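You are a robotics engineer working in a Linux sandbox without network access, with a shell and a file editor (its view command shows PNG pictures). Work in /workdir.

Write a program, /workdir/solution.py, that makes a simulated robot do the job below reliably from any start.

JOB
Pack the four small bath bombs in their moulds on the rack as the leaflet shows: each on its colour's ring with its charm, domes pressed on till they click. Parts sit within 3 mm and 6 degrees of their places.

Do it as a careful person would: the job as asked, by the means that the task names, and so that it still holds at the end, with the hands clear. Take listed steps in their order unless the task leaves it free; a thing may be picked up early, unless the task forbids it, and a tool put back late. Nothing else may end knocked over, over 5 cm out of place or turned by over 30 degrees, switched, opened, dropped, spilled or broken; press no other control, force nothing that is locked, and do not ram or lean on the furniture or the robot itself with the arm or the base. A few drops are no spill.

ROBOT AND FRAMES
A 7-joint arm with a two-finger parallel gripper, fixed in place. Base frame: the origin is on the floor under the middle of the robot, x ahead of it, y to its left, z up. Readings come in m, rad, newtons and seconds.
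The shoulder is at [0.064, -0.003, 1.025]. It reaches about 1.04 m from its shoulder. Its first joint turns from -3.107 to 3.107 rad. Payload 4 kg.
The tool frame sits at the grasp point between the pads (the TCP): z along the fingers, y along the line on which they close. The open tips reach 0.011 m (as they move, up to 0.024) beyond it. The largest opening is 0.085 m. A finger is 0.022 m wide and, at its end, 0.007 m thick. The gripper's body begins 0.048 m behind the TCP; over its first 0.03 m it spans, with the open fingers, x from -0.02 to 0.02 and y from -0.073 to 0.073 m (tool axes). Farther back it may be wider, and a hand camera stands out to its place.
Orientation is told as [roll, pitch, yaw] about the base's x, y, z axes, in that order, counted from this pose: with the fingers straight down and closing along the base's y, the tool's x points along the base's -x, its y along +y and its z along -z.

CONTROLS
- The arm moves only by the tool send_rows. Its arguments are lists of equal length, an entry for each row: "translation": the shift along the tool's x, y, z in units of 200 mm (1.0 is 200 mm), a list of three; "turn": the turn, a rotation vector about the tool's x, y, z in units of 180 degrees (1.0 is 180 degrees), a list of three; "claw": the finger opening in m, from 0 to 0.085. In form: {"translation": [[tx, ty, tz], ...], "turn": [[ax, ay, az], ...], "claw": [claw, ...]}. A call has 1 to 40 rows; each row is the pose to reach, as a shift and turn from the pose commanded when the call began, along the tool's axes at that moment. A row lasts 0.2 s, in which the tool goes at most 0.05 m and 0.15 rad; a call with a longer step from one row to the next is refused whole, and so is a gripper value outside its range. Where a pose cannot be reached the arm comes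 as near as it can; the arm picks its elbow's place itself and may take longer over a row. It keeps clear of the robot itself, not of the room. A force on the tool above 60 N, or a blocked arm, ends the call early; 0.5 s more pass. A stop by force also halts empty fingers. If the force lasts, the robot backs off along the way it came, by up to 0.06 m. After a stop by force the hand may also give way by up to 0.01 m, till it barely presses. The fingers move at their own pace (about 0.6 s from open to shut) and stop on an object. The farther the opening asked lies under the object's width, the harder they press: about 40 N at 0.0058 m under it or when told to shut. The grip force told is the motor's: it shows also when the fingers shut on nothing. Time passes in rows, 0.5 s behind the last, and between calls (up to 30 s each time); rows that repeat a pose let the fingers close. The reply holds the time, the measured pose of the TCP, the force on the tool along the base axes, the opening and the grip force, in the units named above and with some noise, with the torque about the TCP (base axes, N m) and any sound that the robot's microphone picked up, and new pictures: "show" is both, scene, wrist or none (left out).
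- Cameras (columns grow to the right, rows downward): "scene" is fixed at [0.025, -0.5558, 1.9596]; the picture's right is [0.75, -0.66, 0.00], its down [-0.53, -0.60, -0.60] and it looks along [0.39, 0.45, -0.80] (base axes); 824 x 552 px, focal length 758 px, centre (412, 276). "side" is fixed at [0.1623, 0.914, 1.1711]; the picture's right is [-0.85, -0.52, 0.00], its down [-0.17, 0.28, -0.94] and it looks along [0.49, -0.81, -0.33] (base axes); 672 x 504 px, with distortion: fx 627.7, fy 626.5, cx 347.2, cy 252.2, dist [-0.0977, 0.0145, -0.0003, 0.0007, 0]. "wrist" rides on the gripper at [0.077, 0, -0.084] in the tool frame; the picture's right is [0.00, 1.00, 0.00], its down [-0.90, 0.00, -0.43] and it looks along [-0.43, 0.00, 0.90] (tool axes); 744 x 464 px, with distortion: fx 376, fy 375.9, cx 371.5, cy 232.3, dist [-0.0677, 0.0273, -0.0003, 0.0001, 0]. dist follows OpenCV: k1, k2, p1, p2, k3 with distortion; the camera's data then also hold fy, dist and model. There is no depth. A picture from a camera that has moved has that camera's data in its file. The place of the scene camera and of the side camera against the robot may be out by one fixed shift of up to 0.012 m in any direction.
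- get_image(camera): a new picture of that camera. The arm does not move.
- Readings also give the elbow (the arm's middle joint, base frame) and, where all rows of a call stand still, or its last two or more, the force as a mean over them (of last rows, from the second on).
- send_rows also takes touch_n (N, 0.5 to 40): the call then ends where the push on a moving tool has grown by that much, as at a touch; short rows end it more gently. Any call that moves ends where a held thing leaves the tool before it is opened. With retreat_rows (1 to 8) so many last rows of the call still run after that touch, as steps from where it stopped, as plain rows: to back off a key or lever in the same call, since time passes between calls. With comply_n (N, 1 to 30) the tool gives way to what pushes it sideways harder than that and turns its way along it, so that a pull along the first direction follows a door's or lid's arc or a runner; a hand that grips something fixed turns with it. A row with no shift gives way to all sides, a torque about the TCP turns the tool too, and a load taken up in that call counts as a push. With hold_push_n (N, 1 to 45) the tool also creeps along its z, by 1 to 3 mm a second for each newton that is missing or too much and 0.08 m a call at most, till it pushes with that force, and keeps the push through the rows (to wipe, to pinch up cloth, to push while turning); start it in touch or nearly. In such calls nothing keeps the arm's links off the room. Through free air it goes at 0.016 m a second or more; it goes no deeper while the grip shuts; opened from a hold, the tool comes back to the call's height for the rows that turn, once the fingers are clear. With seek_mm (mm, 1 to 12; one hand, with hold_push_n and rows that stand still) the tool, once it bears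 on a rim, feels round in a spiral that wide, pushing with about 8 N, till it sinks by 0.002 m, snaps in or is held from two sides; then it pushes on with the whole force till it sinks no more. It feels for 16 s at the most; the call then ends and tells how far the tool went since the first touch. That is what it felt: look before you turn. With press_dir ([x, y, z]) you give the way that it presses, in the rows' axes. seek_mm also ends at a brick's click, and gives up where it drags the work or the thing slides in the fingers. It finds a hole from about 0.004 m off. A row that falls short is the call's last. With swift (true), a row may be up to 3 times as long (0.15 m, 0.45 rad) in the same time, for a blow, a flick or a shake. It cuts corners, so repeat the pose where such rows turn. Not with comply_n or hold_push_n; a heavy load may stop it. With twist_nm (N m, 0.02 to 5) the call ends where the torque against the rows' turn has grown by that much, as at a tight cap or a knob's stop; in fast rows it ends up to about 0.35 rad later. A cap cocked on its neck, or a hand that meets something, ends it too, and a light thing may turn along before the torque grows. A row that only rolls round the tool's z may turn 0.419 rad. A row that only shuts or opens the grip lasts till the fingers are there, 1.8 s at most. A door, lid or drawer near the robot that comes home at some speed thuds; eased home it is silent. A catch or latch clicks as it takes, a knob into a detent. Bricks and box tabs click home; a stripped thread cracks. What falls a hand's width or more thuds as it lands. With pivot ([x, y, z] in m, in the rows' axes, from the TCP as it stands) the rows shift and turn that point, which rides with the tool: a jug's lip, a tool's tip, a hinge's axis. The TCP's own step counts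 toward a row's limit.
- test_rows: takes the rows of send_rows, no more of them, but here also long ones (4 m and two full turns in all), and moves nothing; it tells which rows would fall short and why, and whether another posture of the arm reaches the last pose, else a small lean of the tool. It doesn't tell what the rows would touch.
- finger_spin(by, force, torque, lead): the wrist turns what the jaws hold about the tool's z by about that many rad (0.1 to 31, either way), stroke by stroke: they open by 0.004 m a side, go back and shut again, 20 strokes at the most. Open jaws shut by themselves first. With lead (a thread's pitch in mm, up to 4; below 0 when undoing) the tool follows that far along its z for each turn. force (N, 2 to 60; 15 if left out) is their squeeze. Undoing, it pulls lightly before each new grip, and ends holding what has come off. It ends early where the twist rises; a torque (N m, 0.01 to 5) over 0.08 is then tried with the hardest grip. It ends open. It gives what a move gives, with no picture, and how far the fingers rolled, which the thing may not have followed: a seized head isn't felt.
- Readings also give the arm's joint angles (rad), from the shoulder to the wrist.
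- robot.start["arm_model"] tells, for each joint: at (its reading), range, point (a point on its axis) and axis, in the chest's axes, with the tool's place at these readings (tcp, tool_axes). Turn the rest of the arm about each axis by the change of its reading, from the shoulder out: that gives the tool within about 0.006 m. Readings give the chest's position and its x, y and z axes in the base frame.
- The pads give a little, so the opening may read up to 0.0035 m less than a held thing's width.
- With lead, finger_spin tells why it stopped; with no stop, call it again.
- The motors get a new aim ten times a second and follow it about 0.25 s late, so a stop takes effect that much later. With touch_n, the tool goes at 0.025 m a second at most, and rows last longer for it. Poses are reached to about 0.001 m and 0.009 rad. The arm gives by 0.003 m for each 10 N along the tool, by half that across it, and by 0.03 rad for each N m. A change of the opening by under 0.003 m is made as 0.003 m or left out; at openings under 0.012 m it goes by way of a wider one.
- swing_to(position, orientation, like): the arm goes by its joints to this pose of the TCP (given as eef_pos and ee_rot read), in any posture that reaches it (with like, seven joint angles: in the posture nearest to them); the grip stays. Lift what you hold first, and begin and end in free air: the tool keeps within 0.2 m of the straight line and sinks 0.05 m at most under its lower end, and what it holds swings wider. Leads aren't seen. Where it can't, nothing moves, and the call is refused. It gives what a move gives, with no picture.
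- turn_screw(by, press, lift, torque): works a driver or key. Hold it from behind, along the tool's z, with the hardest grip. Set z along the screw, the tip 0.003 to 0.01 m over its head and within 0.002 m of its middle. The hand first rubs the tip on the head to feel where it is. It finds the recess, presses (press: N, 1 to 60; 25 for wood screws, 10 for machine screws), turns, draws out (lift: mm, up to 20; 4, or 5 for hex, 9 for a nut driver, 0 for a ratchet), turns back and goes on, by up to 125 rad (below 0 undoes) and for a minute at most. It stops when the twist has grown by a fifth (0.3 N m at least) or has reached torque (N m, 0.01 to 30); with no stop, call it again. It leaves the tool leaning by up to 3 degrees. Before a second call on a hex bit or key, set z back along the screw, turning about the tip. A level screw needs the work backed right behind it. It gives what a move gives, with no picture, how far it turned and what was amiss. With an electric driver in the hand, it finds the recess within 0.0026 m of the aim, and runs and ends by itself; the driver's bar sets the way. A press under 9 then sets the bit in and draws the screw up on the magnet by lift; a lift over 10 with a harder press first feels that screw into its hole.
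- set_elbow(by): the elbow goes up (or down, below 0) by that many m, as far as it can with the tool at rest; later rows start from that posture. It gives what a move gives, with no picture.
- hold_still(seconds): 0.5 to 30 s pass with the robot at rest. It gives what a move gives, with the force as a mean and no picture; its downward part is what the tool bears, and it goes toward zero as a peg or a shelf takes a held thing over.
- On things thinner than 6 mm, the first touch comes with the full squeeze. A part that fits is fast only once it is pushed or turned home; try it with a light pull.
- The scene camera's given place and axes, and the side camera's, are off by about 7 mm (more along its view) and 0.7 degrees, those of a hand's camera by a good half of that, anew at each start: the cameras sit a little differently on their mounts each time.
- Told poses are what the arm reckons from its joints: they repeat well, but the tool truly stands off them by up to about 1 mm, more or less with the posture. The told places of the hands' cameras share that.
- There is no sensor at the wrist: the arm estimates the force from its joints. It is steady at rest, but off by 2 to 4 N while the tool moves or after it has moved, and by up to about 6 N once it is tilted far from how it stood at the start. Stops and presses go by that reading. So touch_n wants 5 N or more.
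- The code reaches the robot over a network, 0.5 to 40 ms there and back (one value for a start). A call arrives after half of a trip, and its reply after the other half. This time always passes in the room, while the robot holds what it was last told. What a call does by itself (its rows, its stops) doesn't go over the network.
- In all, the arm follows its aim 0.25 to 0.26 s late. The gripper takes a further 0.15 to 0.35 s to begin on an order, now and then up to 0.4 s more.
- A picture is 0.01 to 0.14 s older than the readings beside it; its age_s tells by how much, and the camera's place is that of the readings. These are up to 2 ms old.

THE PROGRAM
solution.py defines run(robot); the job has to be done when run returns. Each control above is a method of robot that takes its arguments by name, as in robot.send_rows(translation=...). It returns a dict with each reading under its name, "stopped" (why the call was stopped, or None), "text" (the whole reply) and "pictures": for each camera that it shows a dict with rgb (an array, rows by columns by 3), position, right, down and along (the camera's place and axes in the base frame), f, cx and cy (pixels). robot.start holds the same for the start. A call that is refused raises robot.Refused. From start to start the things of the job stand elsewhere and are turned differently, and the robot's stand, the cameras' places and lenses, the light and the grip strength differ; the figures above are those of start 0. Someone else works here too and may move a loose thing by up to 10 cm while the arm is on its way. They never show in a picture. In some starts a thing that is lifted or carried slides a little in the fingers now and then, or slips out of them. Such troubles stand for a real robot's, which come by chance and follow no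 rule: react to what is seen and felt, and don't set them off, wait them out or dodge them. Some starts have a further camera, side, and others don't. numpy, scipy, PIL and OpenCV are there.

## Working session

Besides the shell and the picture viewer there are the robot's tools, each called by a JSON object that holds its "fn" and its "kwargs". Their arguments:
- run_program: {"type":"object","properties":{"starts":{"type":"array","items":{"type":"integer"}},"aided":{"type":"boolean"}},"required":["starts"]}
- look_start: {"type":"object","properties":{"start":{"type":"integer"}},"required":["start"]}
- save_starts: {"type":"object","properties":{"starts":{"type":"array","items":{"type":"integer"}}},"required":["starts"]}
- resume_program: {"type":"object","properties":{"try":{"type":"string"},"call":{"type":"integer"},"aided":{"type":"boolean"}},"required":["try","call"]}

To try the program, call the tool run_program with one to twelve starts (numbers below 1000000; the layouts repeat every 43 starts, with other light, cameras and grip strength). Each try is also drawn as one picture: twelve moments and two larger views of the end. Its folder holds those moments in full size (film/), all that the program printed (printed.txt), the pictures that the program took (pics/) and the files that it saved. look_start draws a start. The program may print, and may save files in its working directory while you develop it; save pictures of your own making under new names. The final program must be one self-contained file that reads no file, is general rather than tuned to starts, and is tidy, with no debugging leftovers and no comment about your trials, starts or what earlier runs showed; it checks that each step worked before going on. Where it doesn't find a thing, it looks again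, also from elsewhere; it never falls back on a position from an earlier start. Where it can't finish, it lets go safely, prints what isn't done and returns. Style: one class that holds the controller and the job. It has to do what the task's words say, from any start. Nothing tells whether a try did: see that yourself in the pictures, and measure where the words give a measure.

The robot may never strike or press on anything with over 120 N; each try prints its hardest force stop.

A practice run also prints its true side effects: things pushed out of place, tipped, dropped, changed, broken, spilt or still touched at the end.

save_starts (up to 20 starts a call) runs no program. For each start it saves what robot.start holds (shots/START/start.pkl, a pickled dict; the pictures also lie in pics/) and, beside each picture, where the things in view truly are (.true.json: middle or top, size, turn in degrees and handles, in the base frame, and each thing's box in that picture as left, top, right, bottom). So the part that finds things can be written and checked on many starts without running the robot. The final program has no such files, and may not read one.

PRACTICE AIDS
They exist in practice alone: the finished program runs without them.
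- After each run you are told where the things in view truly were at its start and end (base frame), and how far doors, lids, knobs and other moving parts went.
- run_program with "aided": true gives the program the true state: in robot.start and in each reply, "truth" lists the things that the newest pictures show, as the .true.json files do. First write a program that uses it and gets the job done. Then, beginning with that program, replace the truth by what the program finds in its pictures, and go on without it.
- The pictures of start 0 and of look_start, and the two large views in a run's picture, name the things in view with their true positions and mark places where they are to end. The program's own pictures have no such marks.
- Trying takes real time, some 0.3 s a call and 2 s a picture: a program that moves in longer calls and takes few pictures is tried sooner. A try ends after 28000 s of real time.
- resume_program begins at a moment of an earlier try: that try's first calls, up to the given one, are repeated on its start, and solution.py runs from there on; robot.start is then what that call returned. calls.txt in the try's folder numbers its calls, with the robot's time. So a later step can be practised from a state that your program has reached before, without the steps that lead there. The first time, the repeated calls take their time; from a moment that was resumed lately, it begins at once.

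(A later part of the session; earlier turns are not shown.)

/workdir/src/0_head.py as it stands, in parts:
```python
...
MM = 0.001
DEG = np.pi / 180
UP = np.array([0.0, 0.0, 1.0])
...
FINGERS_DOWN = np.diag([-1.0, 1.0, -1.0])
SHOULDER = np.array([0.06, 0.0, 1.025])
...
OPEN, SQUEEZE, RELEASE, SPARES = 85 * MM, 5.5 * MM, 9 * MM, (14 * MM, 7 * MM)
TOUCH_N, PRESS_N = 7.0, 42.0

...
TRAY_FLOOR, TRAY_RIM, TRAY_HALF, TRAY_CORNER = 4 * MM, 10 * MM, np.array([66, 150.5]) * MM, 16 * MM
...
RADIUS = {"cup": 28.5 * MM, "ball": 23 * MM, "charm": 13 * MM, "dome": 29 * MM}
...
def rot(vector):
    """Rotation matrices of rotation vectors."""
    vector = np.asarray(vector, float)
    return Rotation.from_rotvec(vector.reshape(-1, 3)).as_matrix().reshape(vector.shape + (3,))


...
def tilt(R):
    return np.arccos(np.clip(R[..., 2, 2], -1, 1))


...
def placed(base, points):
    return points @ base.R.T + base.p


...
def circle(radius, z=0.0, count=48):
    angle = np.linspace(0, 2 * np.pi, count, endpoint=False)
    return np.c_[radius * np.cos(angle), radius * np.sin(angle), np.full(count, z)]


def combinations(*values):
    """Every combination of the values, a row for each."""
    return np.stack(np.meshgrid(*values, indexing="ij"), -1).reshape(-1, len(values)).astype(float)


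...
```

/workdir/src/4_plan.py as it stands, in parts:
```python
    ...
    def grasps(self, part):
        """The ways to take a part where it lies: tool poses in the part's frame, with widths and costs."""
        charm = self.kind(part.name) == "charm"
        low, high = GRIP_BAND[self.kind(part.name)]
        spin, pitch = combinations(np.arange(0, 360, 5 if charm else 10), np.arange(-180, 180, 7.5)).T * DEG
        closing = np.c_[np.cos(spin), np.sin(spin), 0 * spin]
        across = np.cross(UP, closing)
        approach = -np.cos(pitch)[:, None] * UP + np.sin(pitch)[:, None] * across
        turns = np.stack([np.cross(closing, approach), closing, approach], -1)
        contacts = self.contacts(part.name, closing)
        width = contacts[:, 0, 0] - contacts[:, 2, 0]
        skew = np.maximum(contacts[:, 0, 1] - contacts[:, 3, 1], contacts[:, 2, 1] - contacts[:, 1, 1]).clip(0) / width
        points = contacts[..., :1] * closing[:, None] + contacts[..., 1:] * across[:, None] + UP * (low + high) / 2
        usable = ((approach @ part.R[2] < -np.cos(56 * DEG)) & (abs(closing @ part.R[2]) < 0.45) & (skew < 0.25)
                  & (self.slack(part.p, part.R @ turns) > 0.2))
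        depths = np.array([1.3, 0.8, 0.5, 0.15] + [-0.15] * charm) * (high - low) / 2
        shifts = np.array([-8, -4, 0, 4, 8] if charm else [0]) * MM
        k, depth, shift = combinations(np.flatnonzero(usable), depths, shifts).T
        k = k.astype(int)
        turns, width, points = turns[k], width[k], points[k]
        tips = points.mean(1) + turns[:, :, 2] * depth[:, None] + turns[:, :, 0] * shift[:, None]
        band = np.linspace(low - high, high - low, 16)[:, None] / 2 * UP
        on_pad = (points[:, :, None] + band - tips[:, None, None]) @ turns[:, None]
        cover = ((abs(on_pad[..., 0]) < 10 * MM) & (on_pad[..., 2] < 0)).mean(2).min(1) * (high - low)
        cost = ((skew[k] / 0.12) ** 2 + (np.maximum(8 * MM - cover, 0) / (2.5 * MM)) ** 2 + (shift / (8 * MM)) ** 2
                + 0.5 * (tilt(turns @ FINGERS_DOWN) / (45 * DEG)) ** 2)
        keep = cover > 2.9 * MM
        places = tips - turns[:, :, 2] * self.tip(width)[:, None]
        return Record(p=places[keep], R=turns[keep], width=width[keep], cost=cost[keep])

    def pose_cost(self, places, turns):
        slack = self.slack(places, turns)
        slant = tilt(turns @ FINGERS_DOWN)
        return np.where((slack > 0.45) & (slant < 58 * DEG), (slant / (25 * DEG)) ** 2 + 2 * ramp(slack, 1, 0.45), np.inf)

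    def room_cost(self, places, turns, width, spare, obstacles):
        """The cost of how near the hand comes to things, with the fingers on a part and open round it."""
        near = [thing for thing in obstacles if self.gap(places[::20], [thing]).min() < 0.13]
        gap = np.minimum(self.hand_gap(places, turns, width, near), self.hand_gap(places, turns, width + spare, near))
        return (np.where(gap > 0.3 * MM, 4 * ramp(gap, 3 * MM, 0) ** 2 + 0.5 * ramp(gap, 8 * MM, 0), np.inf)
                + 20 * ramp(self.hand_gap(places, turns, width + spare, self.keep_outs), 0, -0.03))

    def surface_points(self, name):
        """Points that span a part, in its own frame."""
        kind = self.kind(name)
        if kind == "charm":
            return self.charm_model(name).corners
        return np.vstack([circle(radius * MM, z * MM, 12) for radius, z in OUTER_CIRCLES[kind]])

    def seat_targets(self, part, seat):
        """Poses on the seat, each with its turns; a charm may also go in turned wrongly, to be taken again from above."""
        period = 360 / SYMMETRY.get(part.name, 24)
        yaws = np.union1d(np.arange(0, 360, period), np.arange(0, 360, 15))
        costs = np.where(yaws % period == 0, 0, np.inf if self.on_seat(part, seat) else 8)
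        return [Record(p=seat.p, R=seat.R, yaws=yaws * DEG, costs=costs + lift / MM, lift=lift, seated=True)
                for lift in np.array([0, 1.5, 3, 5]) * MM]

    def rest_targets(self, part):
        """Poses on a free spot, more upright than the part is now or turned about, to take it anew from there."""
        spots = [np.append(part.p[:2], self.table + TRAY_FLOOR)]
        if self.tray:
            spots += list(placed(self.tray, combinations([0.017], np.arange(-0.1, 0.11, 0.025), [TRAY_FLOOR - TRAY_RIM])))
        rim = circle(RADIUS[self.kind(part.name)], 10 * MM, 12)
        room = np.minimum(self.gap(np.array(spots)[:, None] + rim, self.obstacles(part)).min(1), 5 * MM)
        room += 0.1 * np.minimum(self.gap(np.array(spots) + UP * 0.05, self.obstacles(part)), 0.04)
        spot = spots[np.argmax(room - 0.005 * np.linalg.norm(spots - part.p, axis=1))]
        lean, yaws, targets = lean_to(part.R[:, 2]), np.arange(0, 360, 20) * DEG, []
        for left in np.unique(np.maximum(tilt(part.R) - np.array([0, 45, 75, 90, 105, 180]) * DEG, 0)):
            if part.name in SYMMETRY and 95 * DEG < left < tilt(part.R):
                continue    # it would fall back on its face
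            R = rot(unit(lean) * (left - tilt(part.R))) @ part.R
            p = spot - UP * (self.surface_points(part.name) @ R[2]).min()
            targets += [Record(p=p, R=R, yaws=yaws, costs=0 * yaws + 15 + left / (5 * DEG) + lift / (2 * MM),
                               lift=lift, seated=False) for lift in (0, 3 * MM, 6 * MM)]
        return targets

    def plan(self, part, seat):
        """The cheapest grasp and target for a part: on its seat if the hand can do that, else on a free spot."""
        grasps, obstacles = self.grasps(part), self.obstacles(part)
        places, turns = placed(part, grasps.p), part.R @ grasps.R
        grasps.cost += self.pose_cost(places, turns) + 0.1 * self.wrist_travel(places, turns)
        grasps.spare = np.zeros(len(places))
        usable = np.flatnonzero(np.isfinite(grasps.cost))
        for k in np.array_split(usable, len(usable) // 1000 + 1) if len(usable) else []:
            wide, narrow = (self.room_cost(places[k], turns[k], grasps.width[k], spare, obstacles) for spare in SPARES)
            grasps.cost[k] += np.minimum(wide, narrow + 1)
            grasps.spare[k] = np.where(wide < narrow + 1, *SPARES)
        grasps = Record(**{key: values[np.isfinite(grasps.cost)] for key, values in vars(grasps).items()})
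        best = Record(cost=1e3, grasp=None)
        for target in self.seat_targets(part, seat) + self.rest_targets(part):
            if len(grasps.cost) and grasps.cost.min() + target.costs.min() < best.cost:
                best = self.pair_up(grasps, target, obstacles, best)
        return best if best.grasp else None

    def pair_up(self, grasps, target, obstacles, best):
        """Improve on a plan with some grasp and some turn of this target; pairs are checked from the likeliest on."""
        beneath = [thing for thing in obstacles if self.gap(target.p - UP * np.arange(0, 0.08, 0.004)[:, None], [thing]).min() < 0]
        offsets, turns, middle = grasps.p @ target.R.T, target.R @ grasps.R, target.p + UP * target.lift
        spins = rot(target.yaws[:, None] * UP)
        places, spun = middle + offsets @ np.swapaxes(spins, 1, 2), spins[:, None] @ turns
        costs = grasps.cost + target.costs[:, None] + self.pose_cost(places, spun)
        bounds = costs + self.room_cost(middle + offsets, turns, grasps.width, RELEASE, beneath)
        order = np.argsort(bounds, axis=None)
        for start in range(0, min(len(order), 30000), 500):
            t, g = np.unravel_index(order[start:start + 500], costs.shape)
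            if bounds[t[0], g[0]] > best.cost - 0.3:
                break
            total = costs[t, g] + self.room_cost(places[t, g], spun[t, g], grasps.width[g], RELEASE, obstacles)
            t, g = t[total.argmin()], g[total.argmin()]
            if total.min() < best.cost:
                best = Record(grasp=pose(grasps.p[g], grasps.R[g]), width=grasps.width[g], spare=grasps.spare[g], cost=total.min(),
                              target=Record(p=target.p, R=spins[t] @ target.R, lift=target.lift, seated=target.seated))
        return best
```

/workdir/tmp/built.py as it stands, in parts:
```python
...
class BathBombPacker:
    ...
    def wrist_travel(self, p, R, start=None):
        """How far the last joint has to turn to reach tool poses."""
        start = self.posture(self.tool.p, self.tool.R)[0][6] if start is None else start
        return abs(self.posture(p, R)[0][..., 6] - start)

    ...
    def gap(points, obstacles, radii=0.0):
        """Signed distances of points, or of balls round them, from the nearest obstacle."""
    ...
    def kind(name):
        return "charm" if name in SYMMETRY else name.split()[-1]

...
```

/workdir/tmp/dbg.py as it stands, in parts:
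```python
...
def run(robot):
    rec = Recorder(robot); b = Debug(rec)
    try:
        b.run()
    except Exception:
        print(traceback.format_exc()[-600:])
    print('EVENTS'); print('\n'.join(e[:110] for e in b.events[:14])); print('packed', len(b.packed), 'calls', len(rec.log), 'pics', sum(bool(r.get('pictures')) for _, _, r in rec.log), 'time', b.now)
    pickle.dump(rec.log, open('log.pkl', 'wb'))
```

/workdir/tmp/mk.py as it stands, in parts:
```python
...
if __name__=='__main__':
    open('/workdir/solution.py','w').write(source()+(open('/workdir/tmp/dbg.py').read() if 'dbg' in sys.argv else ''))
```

```bash
cd /workdir && python - <<'E'
s=open('src/4_plan.py').read()
a=s.index('    def rest_targets(self, part):')
s=s[:a]+'''    def rest_targets(self, part):
        """Poses on a free spot, more upright than the part is now or turned about, to take it anew from there."""
        spots = np.append(part.p[:2], self.table + TRAY_FLOOR)[None]
        if self.tray:
            lane = combinations([17 * MM], np.arange(-0.1, 0.11, 0.025), [TRAY_FLOOR - TRAY_RIM])
            spots = np.vstack([spots, placed(self.tray, lane)])
        obstacles, rim = self.obstacles(part), circle(RADIUS[self.kind(part.name)], 10 * MM, 12)
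        room = (np.minimum(self.gap(spots[:, None] + rim, obstacles).min(1), 5 * MM)
                + 0.1 * np.minimum(self.gap(spots + UP * 0.05, obstacles), 0.04)
                - 0.003 * np.linalg.norm(spots - SHOULDER, axis=1) - MM * (np.arange(len(spots)) == 0))
        turns = [np.eye(3), part.R] + [rot([lean, 0, 0]) @ rot(UP * spin) for lean, spin in
                                       combinations([45, 75, 82, 90], np.arange(0, 360, 15)) * DEG
                                       if lean < tilt(part.R) - 20 * DEG]
        yaws, points = np.arange(0, 360, 20) * DEG, self.surface_points(part.name)
        return [Record(p=spots[room.argmax()] - UP * (points @ R[2]).min(), R=R, yaws=yaws, lift=lift, seated=False,
                       costs=0 * yaws + 15 + tilt(R) / (4 * DEG) + lift / (2 * MM))
                for R in turns for lift in (0, 3 * MM, 6 * MM)]

    def plan(self, part, seat):
        """The cheapest grasp and target for a part: on its seat if the hand can do that, else on a free spot."""
        grasps, obstacles = self.grasps(part), self.obstacles(part)
        places, turns = placed(part, grasps.p), part.R @ grasps.R
        grasps.cost += self.pose_cost(places, turns) + 0.1 * self.wrist_travel(places, turns)
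        grasps.spare = np.zeros(len(places))
        usable = np.flatnonzero(np.isfinite(grasps.cost))
        for k in np.array_split(usable, len(usable) // 1000 + 1) if len(usable) else []:
            wide, narrow = (self.room_cost(places[k], turns[k], grasps.width[k], spare, obstacles) for spare in SPARES)
            grasps.cost[k] += np.minimum(wide, narrow + 1)
            grasps.spare[k] = np.where(wide < narrow + 1, *SPARES)
        best = Record(cost=1e3, grasp=None)
        for target in self.seat_targets(part, seat) + self.rest_targets(part):
            slant = tilt(target.R @ grasps.R @ FINGERS_DOWN)
            hopeful = (slant < MOST_SLANT) & (grasps.cost + target.costs.min() < best.cost)
            if hopeful.any():
                best = self.pair_up(Record(**{key: v[hopeful] for key, v in vars(grasps).items()}), target, obstacles, best)
        return best if best.grasp else None

'''+s[s.index('    def pair_up('):]
s=s.replace('(slant < 58 * DEG)','(slant < MOST_SLANT)').replace('-np.cos(56 * DEG)','-np.cos(MOST_SLANT)')
open('src/4_plan.py','w').write(s)
from tmp.ed import sub
sub('src/0_head.py','TOUCH_N, PRESS_N = 7.0, 42.0','TOUCH_N, PRESS_N, MOST_SLANT = 7.0, 42.0, 58 * DEG')
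E
python -m tmp.tf 5 13
```

```text
5 [0.516 0.508 0.748] c57.4 w23 l38>52 left 90 lift 0 at [0.531 0.213 0.757] grasp [-2.9  1.2 -0.4] 1.3s
5 [0.516 0.508 0.748] c57.0 w25 l45>53 left 82 lift 0.006 at [0.531 0.213 0.755] grasp [-0.6 -3.  -0.2] 1.1s
5 [0.516 0.508 0.748] c53.0 w23 l52>45 left 82 lift 0 at [0.531 0.213 0.757] grasp [-1.6  0.8 -2. ] 1.2s
5 [0.516 0.508 0.748] c54.7 w23 l52>38 left 90 lift 0 at [0.531 0.213 0.758] grasp [ 1.5  2.  -1.1] 1.3s
13 [0.493 0.359 0.748] c54.9 w23 l45>45 left 90 lift 0 at [0.551 0.06  0.758] grasp [ 1.2  1.8 -1.2] 1.7s
13 [0.493 0.359 0.748] c55.4 w25 l52>46 left 82 lift 0.003 at [0.551 0.06  0.755] grasp [ 0.  -2.4 -1.1] 1.5s
13 [0.493 0.359 0.748] c53.0 w23 l52>45 left 82 lift 0 at [0.551 0.06  0.757] grasp [-1.6  0.8 -2. ] 1.6s
13 [0.493 0.359 0.748] c54.9 w25 l52>46 left 82 lift 0.003 at [0.551 0.06  0.755] grasp [ 0.  -2.4 -1.1] 1.5s
```

```bash
cd /workdir && python - <<'E'
from tmp.ed import sub
sub('tmp/dbg.py',"""    print('EVENTS'); print('\\n'.join(e[:110] for e in b.events[:14]));""","""    print('\\n' * 1500 + 'EVENTS'); print('\\n'.join(e[:110] for e in b.events[:14]));""")
E
python -m tmp.mk dbg
```

```text
(no output)
```

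{"fn": "run_program", "kwargs": {"starts": [5,13,18,17,1,42], "aided": true}}

```text
start 5: the program ran to its end; ended at 799 s after 285 calls; force stops 0; side effects: none; picture: runs/016_start5/film.png
truly, at the start (base frame, m): mould rack middle [0.605, 0.05, 0.749], turned -90.0 degrees; mould cup middle [0.519, -0.11, 0.758], turned -90.0 degrees; small pink bath ball middle [0.543, 0.276, 0.767], turned -92.0 degrees; red heart charm middle [0.516, 0.508, 0.748], turned 0.0 degrees; mould cup middle [0.519, -0.197, 0.758], turned -90.0 degrees; small yellow bath ball middle [0.548, 0.424, 0.767], turned -92.0 degrees; purple flower charm middle [0.477, 0.282, 0.756], turned -92.0 degrees; mould cup middle [0.519, -0.284, 0.758], turned -90.0 degrees; small green bath ball middle [0.54, 0.202, 0.767], turned -92.0 degrees; orange star charm middle [0.483, 0.418, 0.756], turned -92.0 degrees; mould cup middle [0.519, -0.371, 0.758], turned -90.0 degrees; small blue bath ball middle [0.546, 0.35, 0.767], turned -92.0 degrees; teal fish charm middle [0.472, 0.182, 0.755], turned 111.0 degrees; mould dome middle [0.605, -0.11, 0.769], turned -90.0 degrees; mould dome middle [0.605, -0.197, 0.769], turned -90.0 degrees; mould dome middle [0.605, -0.284, 0.769], turned -90.0 degrees
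truly, at the end (base frame, m): mould rack middle [0.605, 0.05, 0.749], turned -90.0 degrees; mould cup middle [0.648, 0.007, 0.765], turned 177.0 degrees; small pink bath ball middle [0.649, 0.094, 0.782], turned -137.0 degrees; red heart charm middle [0.649, 0.093, 0.806], turned -92.0 degrees; mould cup middle [0.649, 0.094, 0.765], turned 168.0 degrees; small yellow bath ball middle [0.648, 0.008, 0.782], turned -151.0 degrees; purple flower charm middle [0.648, 0.008, 0.806], turned -149.0 degrees; mould cup middle [0.562, 0.007, 0.765], turned 178.0 degrees; small green bath ball middle [0.562, 0.094, 0.782], turned -38.0 degrees; orange star charm middle [0.562, 0.095, 0.806], turned 55.0 degrees; mould cup middle [0.562, 0.093, 0.765], turned 176.0 degrees; small blue bath ball middle [0.562, 0.008, 0.782], turned 28.0 degrees; teal fish charm middle [0.562, 0.008, 0.806], turned -88.0 degrees; mould dome middle [0.648, 0.007, 0.797], turned -19.0 degrees; mould dome middle [0.649, 0.094, 0.797], turned -61.0 degrees; mould dome middle [0.562, 0.007, 0.797], turned 52.0 degrees
-0.0,-0.9]
273   770     claw 67.0 67.2 0.1
276   776     guarded free [0.6,0.2,0.1] [-0.9 -0.9 -0.6]
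277   778     guarded TOUCH [0.6,-0.6,7.8] [0.  0.6 0.3]
277   778   feel -0.2 [0.4,-0.6,-0.2] lean 0 [0.  0.6 0.3]
279   780     guarded free [0.5,0.1,3.8] [-1.2  0.7 13.8]
280   781      heard: snap
280   781     guarded free [1.0,-0.1,3.0] [-5.   0.5 20.1]
281   782   press True 1
282   784     claw 85.0 85.1 0.0
282   784   home
All four bath bombs are packed.




























































































































































































































































































































































































































































































































































































































































































































































































































































































































































































































































































































































































































































































































































































































































































































































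EVENTS
142   412   plan cost 57.3 w 24.8 spare 14.0 lean 41->53 seated False lift 3.0 cpu 1.2
144   422   at grasp False None none heart [515.0,507.0,747.5] t174.3 y94 | err [-1.0,-1.0,-0.5] t180 y0
145   423   ! pick failed heart
148   437   plan cost 48.4 w 22.5 spare 14.0 lean 58->45 seated False lift 0 cpu 1.3
153   449   ! pick failed heart
157   463   plan cost 53.3 w 22.4 spare 14.0 lean 52->45 seated False lift 0 cpu 1.2
208   615   misplacement heart 1.16 [-0.1,-0.3,-0.1] 10.7
packed 16 calls 286 pics 125 time 799.4

start 13: the program ran to its end; ended at 814 s after 293 calls; force stops 0; side effects: none; picture: runs/016_start13/film.png
truly, at the start (base frame, m): mould rack middle [0.604, -0.094, 0.749], turned -90.0 degrees; mould cup middle [0.532, -0.251, 0.758], turned -92.0 degrees; small pink bath ball middle [0.561, 0.123, 0.767], turned -90.0 degrees; red heart charm middle [0.493, 0.359, 0.748], turned -6.0 degrees; mould cup middle [0.528, -0.338, 0.758], turned -92.0 degrees; small yellow bath ball middle [0.561, 0.271, 0.767], turned -90.0 degrees; purple flower charm middle [0.475, 0.178, 0.759], turned -54.0 degrees; mould cup middle [0.525, -0.424, 0.758], turned -92.0 degrees; small green bath ball middle [0.561, 0.049, 0.767], turned -90.0 degrees; orange star charm middle [0.496, 0.262, 0.756], turned -90.0 degrees; mould cup middle [0.497, -0.51, 0.758], turned -15.0 degrees; small blue bath ball middle [0.561, 0.197, 0.767], turned -90.0 degrees; teal fish charm middle [0.495, 0.058, 0.756], turned -90.0 degrees; mould dome middle [0.61, -0.246, 0.769], turned -103.0 degrees; mould dome middle [0.614, -0.341, 0.769], turned -92.0 degrees; mould dome middle [0.61, -0.428, 0.769], turned -92.0 degrees
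truly, at the end (base frame, m): mould rack middle [0.604, -0.094, 0.749], turned -90.0 degrees; mould cup middle [0.647, -0.051, 0.765], turned 169.0 degrees; small pink bath ball middle [0.647, -0.051, 0.782], turned -45.0 degrees; red heart charm middle [0.647, -0.052, 0.806], turned -90.0 degrees; mould cup middle [0.648, -0.137, 0.765], turned 179.0 degrees; small yellow bath ball middle [0.647, -0.136, 0.782], turned -93.0 degrees; purple flower charm middle [0.647, -0.137, 0.806], turned 89.0 degrees; mould cup middle [0.561, -0.052, 0.765], turned 176.0 degrees; small green bath ball middle [0.561, -0.052, 0.782], turned 32.0 degrees; orange star charm middle [0.561, -0.051, 0.806], turned -18.0 degrees; mould cup middle [0.561, -0.137, 0.765], turned -106.0 degrees; small blue bath ball middle [0.561, -0.137, 0.782], turned -109.0 degrees; teal fish charm middle [0.561, -0.137, 0.806], turned -90.0 degrees; mould dome middle [0.647, -0.051, 0.797], turned -106.0 degrees; mould dome middle [0.648, -0.137, 0.797], turned 42.0 degrees; mould dome middle [0.561, -0.052, 0.797], turned -170.0 degrees
0.9,-0.0]
278   790     guarded free [0.8,-0.5,-0.1] [1.5 1.9 2.9]
279   790     guarded free [-0.1,0.1,0.1] [1.9 3.1 2.9]
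280   792     guarded free [-0.3,-0.1,0.3] [1.  2.4 3.3]
280   792   set down True [-0.3,-0.1,-1.2]
281   794     claw 67.0 67.3 0.0
284   801     guarded free [-1.1,0.4,-0.4] [1.9 2.7 3.6]
285   804     guarded TOUCH [1.2,-0.2,6.9] [1.2 1.4 3.7]
285   804   feel -1.1 [1.2,-0.3,-1.1] lean 0 [1.2 1.4 3.7]
286   804     guarded free [0.5,-0.1,3.8] [-0.1  1.8  9.5]
287   806     guarded free [0.3,-0.2,3.9] [-0.3  2.2 16.4]
288   806      heard: snap
288   806     guarded free [0.2,-0.2,2.8] [-0.6  2.4 21.2]
289   808   press True 1
290   809     claw 85.0 85.3 0.1
290   809   home
All four bath bombs are packed.




























































































































































































































































































































































































































































































































































































































































































































































































































































































































































































































































































































































































































































































































































































































































































































































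EVENTS
143   416   plan cost 54.6 w 22.5 spare 14.0 lean 53->46 seated False lift 0 cpu 1.6
159   471   rack False [0.0,0.0,0.0]
169   503   misplacement heart 27.84 [-0.2,-0.1,-0.2] 167.0
254   725   ! pick failed dome
packed 16 calls 294 pics 127 time 814.4

start 18: the program ran to its end; ended at 900 s after 332 calls; force stops 0; side effects: none; picture: runs/016_start18/film.png
truly, at the start (base frame, m): mould rack middle [0.642, -0.053, 0.749], turned -91.0 degrees; mould cup middle [0.569, -0.21, 0.758], turned -90.0 degrees; small pink bath ball middle [0.611, 0.173, 0.767], turned -90.0 degrees; red heart charm middle [0.58, 0.328, 0.755], turned -82.0 degrees; mould cup middle [0.544, -0.293, 0.758], turned 44.0 degrees; small yellow bath ball middle [0.611, 0.321, 0.767], turned -90.0 degrees; purple flower charm middle [0.525, 0.189, 0.759], turned 3.0 degrees; mould cup middle [0.569, -0.384, 0.758], turned -90.0 degrees; small green bath ball middle [0.611, 0.099, 0.767], turned -90.0 degrees; orange star charm middle [0.551, 0.382, 0.752], turned 176.0 degrees; mould cup middle [0.569, -0.471, 0.758], turned -90.0 degrees; small blue bath ball middle [0.611, 0.247, 0.767], turned -90.0 degrees; teal fish charm middle [0.545, 0.108, 0.756], turned -90.0 degrees; mould dome middle [0.655, -0.21, 0.769], turned -90.0 degrees; mould dome middle [0.655, -0.297, 0.769], turned -90.0 degrees; mould dome middle [0.655, -0.384, 0.769], turned -90.0 degrees
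truly, at the end (base frame, m): mould rack middle [0.642, -0.053, 0.749], turned -91.0 degrees; mould cup middle [0.687, -0.011, 0.765], turned 149.0 degrees; small pink bath ball middle [0.686, -0.012, 0.782], turned 29.0 degrees; red heart charm middle [0.686, -0.012, 0.806], turned -90.0 degrees; mould cup middle [0.685, -0.097, 0.765], turned -39.0 degrees; small yellow bath ball middle [0.685, -0.097, 0.782], turned 28.0 degrees; purple flower charm middle [0.685, -0.097, 0.806], turned -32.0 degrees; mould cup middle [0.6, -0.009, 0.765], turned 175.0 degrees; small green bath ball middle [0.601, -0.009, 0.782], turned 104.0 degrees; orange star charm middle [0.602, -0.009, 0.806], turned -164.0 degrees; mould cup middle [0.599, -0.095, 0.765], turned -173.0 degrees; small blue bath ball middle [0.599, -0.095, 0.782], turned -60.0 degrees; teal fish charm middle [0.599, -0.095, 0.806], turned -92.0 degrees; mould dome middle [0.687, -0.011, 0.797], turned 178.0 degrees; mould dome middle [0.685, -0.097, 0.797], turned -62.0 degrees; mould dome middle [0.6, -0.009, 0.797], turned -120.0 degrees
































































































































































































































































































































































































































































































































































































































































































































































































































































































































































































































































































































































































































































































































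




























































EVENTS
 72   205   misplacement cup 0.78 [-1.7,-0.6,0.4] 4.7
125   355 stock [687.3,-10.1,739.8] tray [586.1,211.0,749.8]
128   366   inspect False 3 heart [513.3,151.9,747.8] t0.0 y0 | err [-66.7,-176.1,-7.2] t90 y-82 none
131   374   inspect False 3 heart [625.3,47.9,759.8] t0.0 y0 | err [45.3,-280.1,4.8] t90 y-82 none
134   382   inspect False 3 heart [553.3,-60.1,759.8] t0.0 y0 | err [-26.7,-388.1,4.8] t90 y-82 none
136   388 stock [613.3,-342.1,739.8] tray [586.1,211.0,749.8]
139   398   inspect False 3 heart [491.3,-144.1,747.8] t0.0 y0 | err [-88.7,-472.1,-7.2] t90 y-82 none
142   410   inspect False 3 heart [703.3,-444.1,759.8] t0.0 y0 | err [123.3,-772.1,4.8] t90 y-82 none
144   418 stock [583.3,217.9,739.8] tray [586.3,211.0,749.8]
147   428   plan cost 34.5 w 24.8 spare 7.0 lean 4->45 seated False lift 0 cpu 0.4
172   501   misplacement heart 33.33 [-0.2,-0.5,7.9] 241.2
172   501   plan cost 51.9 w 22.4 spare 14.0 lean 53->45 seated False lift 0 cpu 3.0
214   619   plan cost 29.6 w 24.1 spare 14.0 lean 20->24 seated False lift 0 cpu 0.7
252   723   misplacement heart 0.86 [0.6,0.1,-0.9] 7.6
packed 16 calls 333 pics 153 time 899.5

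start 17: the program ran to its end; ended at 761 s after 244 calls; force stops 0; side effects: heart charm on the floor; picture: runs/016_start17/film.png
truly, at the start (base frame, m): mould rack middle [0.605, 0.0, 0.749], turned -90.0 degrees; mould cup middle [0.523, -0.159, 0.758], turned -87.0 degrees; small pink bath ball middle [0.561, 0.223, 0.767], turned -90.0 degrees; red heart charm middle [0.482, 0.418, 0.752], turned 60.0 degrees; mould cup middle [0.528, -0.245, 0.758], turned -87.0 degrees; small yellow bath ball middle [0.561, 0.371, 0.767], turned -90.0 degrees; purple flower charm middle [0.477, 0.295, 0.755], turned -70.0 degrees; mould cup middle [0.532, -0.332, 0.758], turned -87.0 degrees; small green bath ball middle [0.561, 0.149, 0.767], turned -90.0 degrees; orange star charm middle [0.479, 0.225, 0.757], turned -122.0 degrees; mould cup middle [0.537, -0.419, 0.758], turned -87.0 degrees; small blue bath ball middle [0.561, 0.297, 0.767], turned -90.0 degrees; teal fish charm middle [0.495, 0.158, 0.756], turned -90.0 degrees; mould dome middle [0.609, -0.154, 0.769], turned -87.0 degrees; mould dome middle [0.613, -0.241, 0.769], turned -87.0 degrees; mould dome middle [0.618, -0.328, 0.769], turned -87.0 degrees
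truly, at the end (base frame, m): mould rack middle [0.605, 0.0, 0.749], turned -90.0 degrees; mould cup middle [0.649, -0.044, 0.765], turned 153.0 degrees; small pink bath ball middle [0.648, 0.042, 0.782], turned -148.0 degrees; red heart charm middle [-0.072, -0.358, 0.009], turned -93.0 degrees; mould cup middle [0.648, 0.042, 0.765], turned -174.0 degrees; small yellow bath ball middle [0.65, -0.044, 0.782], turned 108.0 degrees; purple flower charm middle [0.65, -0.044, 0.806], turned 29.0 degrees; mould cup middle [0.562, -0.044, 0.765], turned -173.0 degrees; small green bath ball middle [0.563, 0.043, 0.782], turned 30.0 degrees; orange star charm middle [0.564, 0.042, 0.806], turned -91.0 degrees; mould cup middle [0.562, 0.042, 0.765], turned 175.0 degrees; small blue bath ball middle [0.562, -0.043, 0.782], turned 106.0 degrees; teal fish charm middle [0.562, -0.043, 0.806], turned -90.0 degrees; mould dome middle [0.609, -0.154, 0.769], turned -87.0 degrees; mould dome middle [0.613, -0.241, 0.769], turned -87.0 degrees; mould dome middle [0.618, -0.328, 0.769], turned -87.0 degrees
 misplacement fish 0.45 [0.5,0.1,-1.3] 2.3
241   756     claw 85.0 85.2 0.1
241   756   home
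Not done: charm on the pink ring, dome on the pink ring, dome on the yellow ring, dome on the green ring, dome on the blue ring




























































































































































































































































































































































































































































































































































































































































































































































































































































































































































































































































































































































































































































































































































































































































































































































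EVENTS
 32   112   inspect False 2 cup [525.7,-244.9,757.8] t1.6 | err [-2.3,0.1,-0.2] t0 none
 34   118 stock [525.7,-244.9,739.8] tray [534.4,260.1,749.8]
 46   156   misplacement cup 0.77 [1.6,-1.1,-1.2] 0.6
133   407   misplacement yellow ball 0.82 [2.3,-0.7,0.6] 1.1
135   414   misplacement yellow ball 0.73 [2.1,-0.6,-0.4] 0.5
137   423 stock [647.9,43.6,739.8] tray [534.4,260.1,749.8]
139   434 stock [574.8,-289.3,739.8] tray [534.4,260.1,749.8]
141   444 stock [544.8,270.7,739.8] tray [533.7,260.5,749.8]
148   468   rack False [0.0,0.0,0.0]
150   474   rack False [0.0,0.0,0.0]
152   480   rack False [0.0,0.0,0.0]
154   485   rack False [0.0,0.0,0.0]
156   491   rack False [0.0,0.0,0.0]
158   496   rack False [0.0,0.0,0.0]
packed 11 calls 245 pics 150 time 761.0

start 1: the program ran to its end; ended at 755 s after 280 calls; force stops 0; side effects: none; picture: runs/016_start1/film.png
truly, at the start (base frame, m): mould rack middle [0.655, 0.1, 0.749], turned -90.0 degrees; mould cup middle [0.569, -0.06, 0.758], turned -90.0 degrees; small pink bath ball middle [0.611, 0.323, 0.767], turned -90.0 degrees; red heart charm middle [0.545, 0.394, 0.756], turned -90.0 degrees; mould cup middle [0.569, -0.147, 0.758], turned -90.0 degrees; small yellow bath ball middle [0.611, 0.471, 0.767], turned -90.0 degrees; purple flower charm middle [0.545, 0.326, 0.756], turned -90.0 degrees; mould cup middle [0.569, -0.234, 0.758], turned -90.0 degrees; small green bath ball middle [0.611, 0.249, 0.767], turned -90.0 degrees; orange star charm middle [0.532, 0.525, 0.748], turned -69.0 degrees; mould cup middle [0.569, -0.321, 0.758], turned -90.0 degrees; small blue bath ball middle [0.611, 0.397, 0.767], turned -90.0 degrees; teal fish charm middle [0.545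, 0.258, 0.756], turned -90.0 degrees; mould dome middle [0.655, -0.06, 0.769], turned -90.0 degrees; mould dome middle [0.655, -0.147, 0.769], turned -90.0 degrees; mould dome middle [0.655, -0.234, 0.769], turned -90.0 degrees
truly, at the end (base frame, m): mould rack middle [0.626, 0.109, 0.749], turned -92.0 degrees; mould cup middle [0.668, 0.064, 0.765], turned 137.0 degrees; small pink bath ball middle [0.672, 0.15, 0.782], turned 30.0 degrees; red heart charm middle [0.672, 0.15, 0.806], turned -91.0 degrees; mould cup middle [0.671, 0.15, 0.765], turned 165.0 degrees; small yellow bath ball middle [0.667, 0.064, 0.782], turned -13.0 degrees; purple flower charm middle [0.667, 0.065, 0.806], turned -31.0 degrees; mould cup middle [0.583, 0.067, 0.765], turned 177.0 degrees; small green bath ball middle [0.585, 0.154, 0.782], turned 111.0 degrees; orange star charm middle [0.586, 0.153, 0.806], turned -163.0 degrees; mould cup middle [0.585, 0.154, 0.765], turned -175.0 degrees; small blue bath ball middle [0.583, 0.068, 0.782], turned -30.0 degrees; teal fish charm middle [0.582, 0.069, 0.806], turned -92.0 degrees; mould dome middle [0.671, 0.15, 0.797], turned 53.0 degrees; mould dome middle [0.668, 0.064, 0.797], turned 57.0 degrees; mould dome middle [0.585, 0.154, 0.797], turned 72.0 degrees
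63.5] t0.5 | err [-3.0,-85.2,66.5] t0
265   724     guarded free [-0.5,-0.5,-0.1] [ 1.2  1.  -0.1]
266   725     guarded free [0.2,0.1,0.2] [ 1.8 -0.8 -0.1]
267   727     guarded free [0.3,-0.2,2.7] [-0.2 -0.7  5. ]
267   727   set down True [0.3,-0.2,1.2]
268   729     claw 67.0 67.2 0.1
271   736     guarded free [-0.7,0.3,-0.4] [ 1.3 -1.2  2.1]
272   738     guarded TOUCH [1.4,0.1,7.7] [1.6 0.3 0.9]
272   738   feel -0.3 [1.3,0.1,-0.3] lean 0 [1.6 0.3 0.9]
274   740     guarded free [0.5,0.1,3.8] [-0.3  0.1 14.1]
275   741      heard: snap
275   741     guarded free [0.4,0.0,2.9] [-2.5 -0.3 19.9]
276   743   press True 1
277   744     claw 85.0 84.8 0.0
277   744   home
All four bath bombs are packed.




























































































































































































































































































































































































































































































































































































































































































































































































































































































































































































































































































































































































































































































































































































































































































































































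EVENTS
 45   145   misplacement cup 0.92 [-0.6,-0.2,-0.0] 5.5
171   486   at grasp False [-0.6,2.9,1.4] misfit=0.36 support=0.96 lead=1.00 star [531.9,525.1,747.8] t3.8 y3 
172   487   ! pick failed star
227   633   set down False [0.2,-0.0,2.6]
packed 16 calls 281 pics 118 time 754.6

start 42: the program ran to its end; ended at 755 s after 262 calls; force stops 0; side effects: none; picture: runs/016_start42/film.png
truly, at the start (base frame, m): mould rack middle [0.605, -0.05, 0.749], turned -90.0 degrees; mould cup middle [0.534, -0.204, 0.758], turned -93.0 degrees; small pink bath ball middle [0.561, 0.173, 0.767], turned -90.0 degrees; red heart charm middle [0.492, 0.35, 0.755], turned 152.0 degrees; mould cup middle [0.529, -0.291, 0.758], turned -93.0 degrees; small yellow bath ball middle [0.561, 0.321, 0.767], turned -90.0 degrees; purple flower charm middle [0.476, 0.18, 0.759], turned 142.0 degrees; mould cup middle [0.498, -0.37, 0.758], turned -148.0 degrees; small green bath ball middle [0.561, 0.099, 0.767], turned -90.0 degrees; orange star charm middle [0.496, 0.312, 0.756], turned -90.0 degrees; mould cup middle [0.519, -0.465, 0.758], turned -93.0 degrees; small blue bath ball middle [0.561, 0.247, 0.767], turned -90.0 degrees; teal fish charm middle [0.495, 0.108, 0.756], turned -90.0 degrees; mould dome middle [0.62, -0.21, 0.769], turned -93.0 degrees; mould dome middle [0.63, -0.293, 0.769], turned 141.0 degrees; mould dome middle [0.61, -0.383, 0.769], turned -93.0 degrees
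truly, at the end (base frame, m): mould rack middle [0.605, -0.05, 0.749], turned -90.0 degrees; mould cup middle [0.649, -0.007, 0.765], turned -145.0 degrees; small pink bath ball middle [0.649, -0.008, 0.782], turned 24.0 degrees; red heart charm middle [0.649, -0.008, 0.806], turned -88.0 degrees; mould cup middle [0.649, -0.093, 0.765], turned 177.0 degrees; small yellow bath ball middle [0.649, -0.093, 0.782], turned 27.0 degrees; purple flower charm middle [0.649, -0.094, 0.806], turned 149.0 degrees; mould cup middle [0.563, -0.007, 0.765], turned 123.0 degrees; small green bath ball middle [0.564, -0.008, 0.782], turned 26.0 degrees; orange star charm middle [0.562, -0.007, 0.806], turned 54.0 degrees; mould cup middle [0.563, -0.093, 0.765], turned 176.0 degrees; small blue bath ball middle [0.563, -0.093, 0.782], turned 99.0 degrees; teal fish charm middle [0.564, -0.093, 0.806], turned -91.0 degrees; mould dome middle [0.649, -0.007, 0.797], turned 70.0 degrees; mould dome middle [0.649, -0.093, 0.797], turned 23.0 degrees; mould dome middle [0.563, -0.007, 0.797], turned -151.0 degrees
0.0,0.0] support=0.97 dome [603.4,-469.5,768.2] t0.1 | err [-45.6,-376.5,-28.8] t0
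246   710     claw 52.5 55.9 13.8
247   716   in hand [0.0,-0.0,0.2] 0.1 support=0.58 dome [563.3,-92.3,859.2] t0.4 | err [0.3,-85.3,62.2] t0
248   719     guarded free [0.0,-0.0,-0.5] [ 1.5 -0.6  0.3]
249   721     guarded free [-0.2,-0.0,0.3] [1.2 0.3 1. ]
249   721   set down True [-0.2,-0.0,-1.2]
250   723     claw 67.0 67.7 0.1
253   729     guarded free [0.0,-0.3,-0.3] [0.1 0.6 1.3]
254   732     guarded TOUCH [0.6,0.4,7.6] [0.9 1.4 2.5]
254   732   feel -0.4 [0.7,0.3,-0.4] lean 0 [0.9 1.4 2.5]
255   733     guarded free [0.4,-0.3,3.8] [0.  1.5 8.7]
256   734     guarded free [0.5,-0.3,3.8] [-0.6 -0.3 15.5]
257   734      heard: snap
257   734     guarded free [0.5,-0.1,2.6] [-2.1  0.9 20.1]
258   736   press True 1
259   738     claw 85.0 85.2 0.1
259   738   home
All four bath bombs are packed.




























































































































































































































































































































































































































































































































































































































































































































































































































































































































































































































































































































































































































































































































































































































































































































































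EVENTS
182   553   misplacement heart 0.95 [0.5,-0.2,-0.6] 8.1
packed 16 calls 263 pics 110 time 754.8
```

```bash
cd /workdir && sed -i "s/print('\\\\n' \* 1500 + 'EVENTS')/print('EVENTS')/" tmp/dbg.py && grep -n "EVENTS" tmp/dbg.py; sed -n '/BRING charm pink/,/BRING charm yellow/p' runs/016_start17/printed.txt | cut -c1-180 | head -70
```

```text
147:    print('EVENTS'); print('\n'.join(e[:110] for e in b.events[:14])); print('packed', len(b.packed), 'calls', len(rec.log), 'pics', sum(bool(r.get('pictures')) for _, _, r in rec.log), 'time', b.now)
135   414 BRING charm pink
137   423 stock [647.9,43.6,739.8] tray [534.4,260.1,749.8]
137   423       star [478.4,225.9,764.2] t173.4 y108 | err [-0.6,0.9,7.2] t6 y-123
137   423       dome [613.1,-239.9,768.3] t0.4 | err [0.1,1.1,-0.7] t0
137   423       fish [496.3,154.8,767.4] t176.5 y-113 | err [1.3,-3.2,11.4] t0 y-90
137   423       dome [608.3,-153.5,768.6] t0.2 | err [-0.7,0.5,-0.4] t0
139   434 stock [574.8,-289.3,739.8] tray [534.4,260.1,749.8]
139   434       dome [618.2,-327.0,768.8] t0.6 | err [0.2,1.0,-0.2] t0
139   434       dome [623.2,-413.9,768.4] t0.5 | err [5.2,-85.9,-0.6] t0
139   434       dome [608.0,-153.6,769.1] t0.3 | err [-1.0,0.4,0.1] t0
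139   434       dome [613.3,-240.2,768.6] t0.6 | err [0.3,0.8,-0.4] t0
141   444 stock [544.8,270.7,739.8] tray [533.7,260.5,749.8]
141   444       heart [479.9,417.4,753.8] t59.1 y85 | err [-2.1,-0.6,1.8] t62 y60
141   444       flower [475.6,295.5,754.1] t9.2 y-11 | err [-1.4,0.5,-0.9] t10 y-71
141   444       star [477.0,226.4,755.6] t4.0 y21 | err [-2.0,1.4,-1.4] t6 y-123
141   444       fish [493.6,157.7,762.5] t176.9 y-60 | err [-1.4,-0.3,6.5] t0 y-90
144   455   inspect True 3 heart [479.8,419.6,752.3] t63.5 y74 | err [-2.2,1.6,0.3] t62 y60 misfit=0.78 support=0.83 lead=0.47
144   455   plan cost 15.5 w 22.5 spare 14.0 lean 19->45 seated True lift 0.0 cpu 0.6
146   462     guarded free [0.1,0.3,-0.5] [-1.6 -1.2  2.1]
146   462   at grasp True [-0.1,0.1,-0.8] misfit=0.45 support=0.95 lead=1.00 heart [479.8,419.6,752.3] t63.5 y74 | err [-2.2,1.6,0.3] t62 y60
147   464     claw 17.0 23.2 19.9
148   468   in hand [0.0,0.0,0.0] 0.0 none heart [648.1,43.9,830.7] t0.1 y45 | err [0.1,1.9,0.7] t3 y47
148   468   rack False [0.0,0.0,0.0]
150   474   in hand [0.0,0.0,0.0] 0.0 none heart [647.6,44.7,831.3] t0.1 y45 | err [-0.4,1.7,0.3] t3 y47
150   474   rack False [0.0,0.0,0.0]
152   480   in hand [0.0,0.0,0.0] 0.0 none heart [647.9,43.3,831.2] t0.4 y45 | err [-0.1,1.3,0.2] t3 y46
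152   480   rack False [0.0,0.0,0.0]
154   485   in hand [0.0,0.0,0.0] 0.0 none heart [649.0,43.5,831.6] t0.4 y45 | err [-0.0,3.5,0.6] t1 y45
154   485   rack False [0.0,0.0,0.0]
156   491   in hand [0.0,0.0,0.0] 0.0 none heart [647.8,43.3,830.6] t0.2 y45 | err [-0.2,3.3,0.6] t1 y46
156   491   rack False [0.0,0.0,0.0]
158   496   in hand [0.0,0.0,0.0] 0.0 none heart [648.3,43.1,831.4] t0.2 y45 | err [0.3,3.1,0.4] t1 y46
158   496   rack False [0.0,0.0,0.0]
160   502   in hand [0.0,0.0,0.0] 0.0 none heart [647.3,44.5,831.5] t0.2 y45 | err [0.3,3.5,0.5] t0 y46
160   502   rack False [0.0,0.0,0.0]
162   508   in hand [0.0,0.0,0.0] 0.0 none heart [647.7,44.0,831.4] t0.1 y45 | err [0.7,3.0,0.4] t0 y46
162   508   rack False [0.0,0.0,0.0]
164   513   in hand [0.0,0.0,0.0] 0.0 none heart [647.9,43.6,831.3] t0.2 y45 | err [-0.1,3.6,0.3] t1 y46
164   513   rack False [0.0,0.0,0.0]
166   519   in hand [0.0,0.0,0.0] 0.0 none heart [648.7,44.1,831.3] t0.4 y45 | err [0.7,4.1,-0.7] t3 y47
166   519   rack False [0.0,0.0,0.0]
168   523      heard: thud, thud
168   523     claw 31.5 32.0 0.1
170   528   rack True [-0.8,0.4,0.0]
171   531   inspect False 2 heart [554.3,-71.1,805.8] t19.9 y53 | err [626.3,286.9,796.8] t44 y-93 none
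174   539   inspect False 3 heart [553.9,-71.3,805.8] t19.9 y53 | err [625.9,286.7,796.8] t44 y-93 none
176   550 stock [553.9,-71.3,739.8] tray [533.7,260.5,749.8]
176   550       dome [618.2,-327.0,768.8] t0.6 | err [0.2,1.0,-0.2] t0
176   550       star [472.9,212.7,766.6] t5.5 y22 | err [-6.1,-12.3,9.6] t6 y-123
176   550       fish [496.2,165.9,754.6] t174.9 y-41 | err [1.2,7.9,-1.4] t0 y-90
176   550       dome [613.2,-240.0,768.2] t0.2 | err [0.2,1.0,-0.8] t0
176   550       dome [607.9,-153.0,768.6] t0.6 | err [-1.1,1.0,-0.4] t0
178   557 stock [574.4,-289.0,739.8] tray [533.7,260.5,749.8]
178   557       dome [606.7,-153.4,769.2] t0.5 | err [-2.3,0.6,0.2] t0
178   557       dome [622.2,-414.1,768.0] t0.3 | err [4.2,-86.1,-1.0] t0
178   557       dome [617.1,-327.1,768.4] t0.4 | err [-0.9,0.9,-0.6] t0
178   557       dome [612.0,-240.1,768.8] t0.5 | err [-1.0,0.9,-0.2] t0
181   569   inspect False 3 heart [804.4,-339.0,747.8] t0.0 y0 | err [876.4,19.0,738.8] t44 y-93 none
183   580 stock [544.4,271.0,739.8] tray [533.6,260.3,749.8]
183   580       flower [475.8,295.0,754.5] t9.1 y-131 | err [-1.2,0.0,-0.5] t10 y-71
183   580       star [476.9,226.3,756.4] t5.4 y-123 | err [-2.1,1.3,-0.6] t6 y-123
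183   580       fish [494.2,157.9,755.3] t4.2 y-90 | err [-0.8,-0.1,-0.7] t0 y-90
185   593 stock [544.4,1.0,739.8] tray [533.6,260.3,749.8]
185   593       star [478.9,208.2,773.2] t5.4 y21 | err [-0.1,-16.8,16.2] t6 y-123
185   593       fish [493.8,158.4,753.7] t3.3 y-89 | err [-1.2,0.4,-2.3] t0 y-90
185   593       dome [608.0,-153.1,769.2] t1.1 | err [-1.0,0.9,0.2] t0
185   593       dome [614.4,-240.7,766.7] t0.5 | err [1.4,0.3,-2.3] t0
188   606   inspect False 3 heart [678.4,39.0,774.8] t0.0 y0 | err [750.4,397.0,765.8] t44 y-93 none
190   613 stock [524.4,501.0,739.8] tray [534.4,260.6,749.8]
190   613       flower [476.8,294.9,754.4] t8.5 y49 | err [-0.2,-0.1,-0.6] t10 y-71
```

```bash
cd /workdir && sed -n '/BRING charm pink/,/BRING charm yellow/p' runs/016_start18/printed.txt | cut -c1-180 | grep -v 'guarded free\|^.\{10\}      [a-z]' | head -90; sed -n '1,/BRING/p' runs/016_start18/printed.txt | grep -A12 'stock \[5' | cut -c1-150
```

```text
123   348 BRING charm pink
125   355 stock [687.3,-10.1,739.8] tray [586.1,211.0,749.8]
128   366   inspect False 3 heart [513.3,151.9,747.8] t0.0 y0 | err [-66.7,-176.1,-7.2] t90 y-82 none
131   374   inspect False 3 heart [625.3,47.9,759.8] t0.0 y0 | err [45.3,-280.1,4.8] t90 y-82 none
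134   382   inspect False 3 heart [553.3,-60.1,759.8] t0.0 y0 | err [-26.7,-388.1,4.8] t90 y-82 none
136   388 stock [613.3,-342.1,739.8] tray [586.1,211.0,749.8]
139   398   inspect False 3 heart [491.3,-144.1,747.8] t0.0 y0 | err [-88.7,-472.1,-7.2] t90 y-82 none
142   410   inspect False 3 heart [703.3,-444.1,759.8] t0.0 y0 | err [123.3,-772.1,4.8] t90 y-82 none
144   418 stock [583.3,217.9,739.8] tray [586.3,211.0,749.8]
147   428   inspect True 3 heart [581.3,328.3,753.5] t94.0 y-82 | err [1.3,0.3,-1.5] t90 y-82 misfit=0.74 support=0.86 lead=0.36
147   428   plan cost 34.5 w 24.8 spare 7.0 lean 4->45 seated False lift 0 cpu 0.4
149   437   at grasp True [-0.4,0.6,1.2] misfit=1.58 support=0.57 lead=1.00 heart [581.3,328.3,753.5] t94.0 y-82 | err [1.3,0.3,-1.5] t90 y-82
150   438     claw 19.3 24.8 18.6
151   443   in hand [0.0,0.0,0.0] 0.0 misfit=1.81 support=0.56 lead=1.00 heart [604.0,111.1,778.6] t45.2 y-20 | err [2.0,2.1,-0.4] t41 y-22
153   446   set down True [-0.2,0.3,-0.4]
154   448     claw 33.8 33.6 0.0
158   462   inspect True 3 heart [603.3,110.0,751.3] t44.3 y-21 | err [1.3,1.0,-0.7] t44 y-21 misfit=0.67 support=0.87 lead=0.20
158   462   plan cost 5.4 w 24.8 spare 14.0 lean 29->15 seated True lift 0.0 cpu 0.9
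160   471   at grasp True [-1.3,-1.5,0.1] misfit=0.47 support=0.92 lead=1.00 heart [603.3,110.0,751.3] t44.3 y-21 | err [1.3,1.0,-0.7] t44 y-21
161   473     claw 19.3 24.8 18.6
162   477   in hand [-0.2,-0.2,-1.3] 5.0 misfit=0.59 support=0.85 lead=1.00 heart [686.6,-9.9,832.7] t4.9 y-92 | err [2.6,1.1,0.7] t2 y-92
162   477   rack True [-0.8,0.6,0.0]
166   482   set down True [0.1,-0.1,1.3]
167   484     claw 33.8 33.6 0.0
172   501   inspect True 4 heart [686.2,-10.6,813.7] t177.5 y72 | err [1.2,0.4,7.7] t0 y-90 misfit=2.88 support=0.53 lead=0.32
172   501   misplacement heart 33.33 [-0.2,-0.5,7.9] 241.2
172   501   plan cost 51.9 w 22.4 spare 14.0 lean 53->45 seated False lift 0 cpu 3.0
175   511   at grasp True [-0.3,0.4,-0.2] misfit=0.42 support=0.94 lead=1.00 heart [686.2,-10.6,813.7] t177.5 y72 | err [1.2,0.4,7.7] t0 y-90
176   512     claw 16.9 23.1 18.5
177   517   in hand [-0.6,0.1,0.5] 3.4 misfit=0.70 support=0.79 lead=1.00 heart [602.4,109.7,782.1] t79.5 y-105 | err [1.4,7.7,-0.9] t98 y27
181   522   set down True [0.5,0.2,0.5]
182   524     claw 31.4 32.3 0.1
187   540   inspect True 4 heart [603.7,102.3,757.6] t85.4 y-74 | err [1.7,0.3,0.6] t90 y-1 misfit=0.85 support=0.81 lead=0.48
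187   540   plan cost 10.0 w 22.7 spare 14.0 lean 56->30 seated True lift 0.0 cpu 0.9
190   553   at grasp True [0.1,1.1,-0.1] misfit=1.36 support=0.65 lead=1.00 heart [603.7,102.3,757.6] t85.4 y-74 | err [1.7,0.3,0.6] t90 y-1
191   554     claw 17.2 23.5 18.9
192   559   in hand [0.0,0.0,0.0] 0.0 none heart [686.9,-10.3,831.7] t0.1 y-91 | err [0.9,-0.3,-1.3] t6 y-90
192   559   rack True [0.5,1.0,0.0]
194   562   set down True [0.2,-0.1,-0.6]
195   564     claw 31.7 32.3 0.1
197   570   rack True [0.2,-0.7,0.0]
198   574   inspect True 2 heart [687.6,-10.2,805.8] t1.4 y-90 | err [2.6,0.8,-0.2] t0 y-90 misfit=0.66 support=0.87 lead=1.00
198   574   misplacement heart 0.27 [0.6,-0.5,-0.0] 1.7
198   574 BRING charm yellow
 16    64 stock [583.1,217.8,739.8] tray [586.1,211.0,749.8]
 16    64       pink ball [612.0,174.0,766.2] t0.3 | err [1.0,1.0,-0.8] t0
 16    64       yellow ball [612.6,322.2,766.2] t0.6 | err [1.6,1.2,-0.8] t0
 16    64       green ball [611.7,99.8,766.9] t0.8 | err [0.7,0.8,-0.1] t0
 16    64       blue ball [612.4,247.9,766.3] t0.9 | err [1.4,0.9,-0.7] t0
 16    64       flower [525.8,190.3,757.5] t10.9 y2 | err [0.8,1.3,-1.5] t12 y3
 16    64       star [552.5,384.2,749.5] t83.1 y31 | err [1.5,2.2,-2.5] t90 y176
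 16    64       fish [545.7,108.6,762.8] t179.0 y165 | err [0.7,0.6,6.8] t0 y-90
 16    64 BRING cup pink
```

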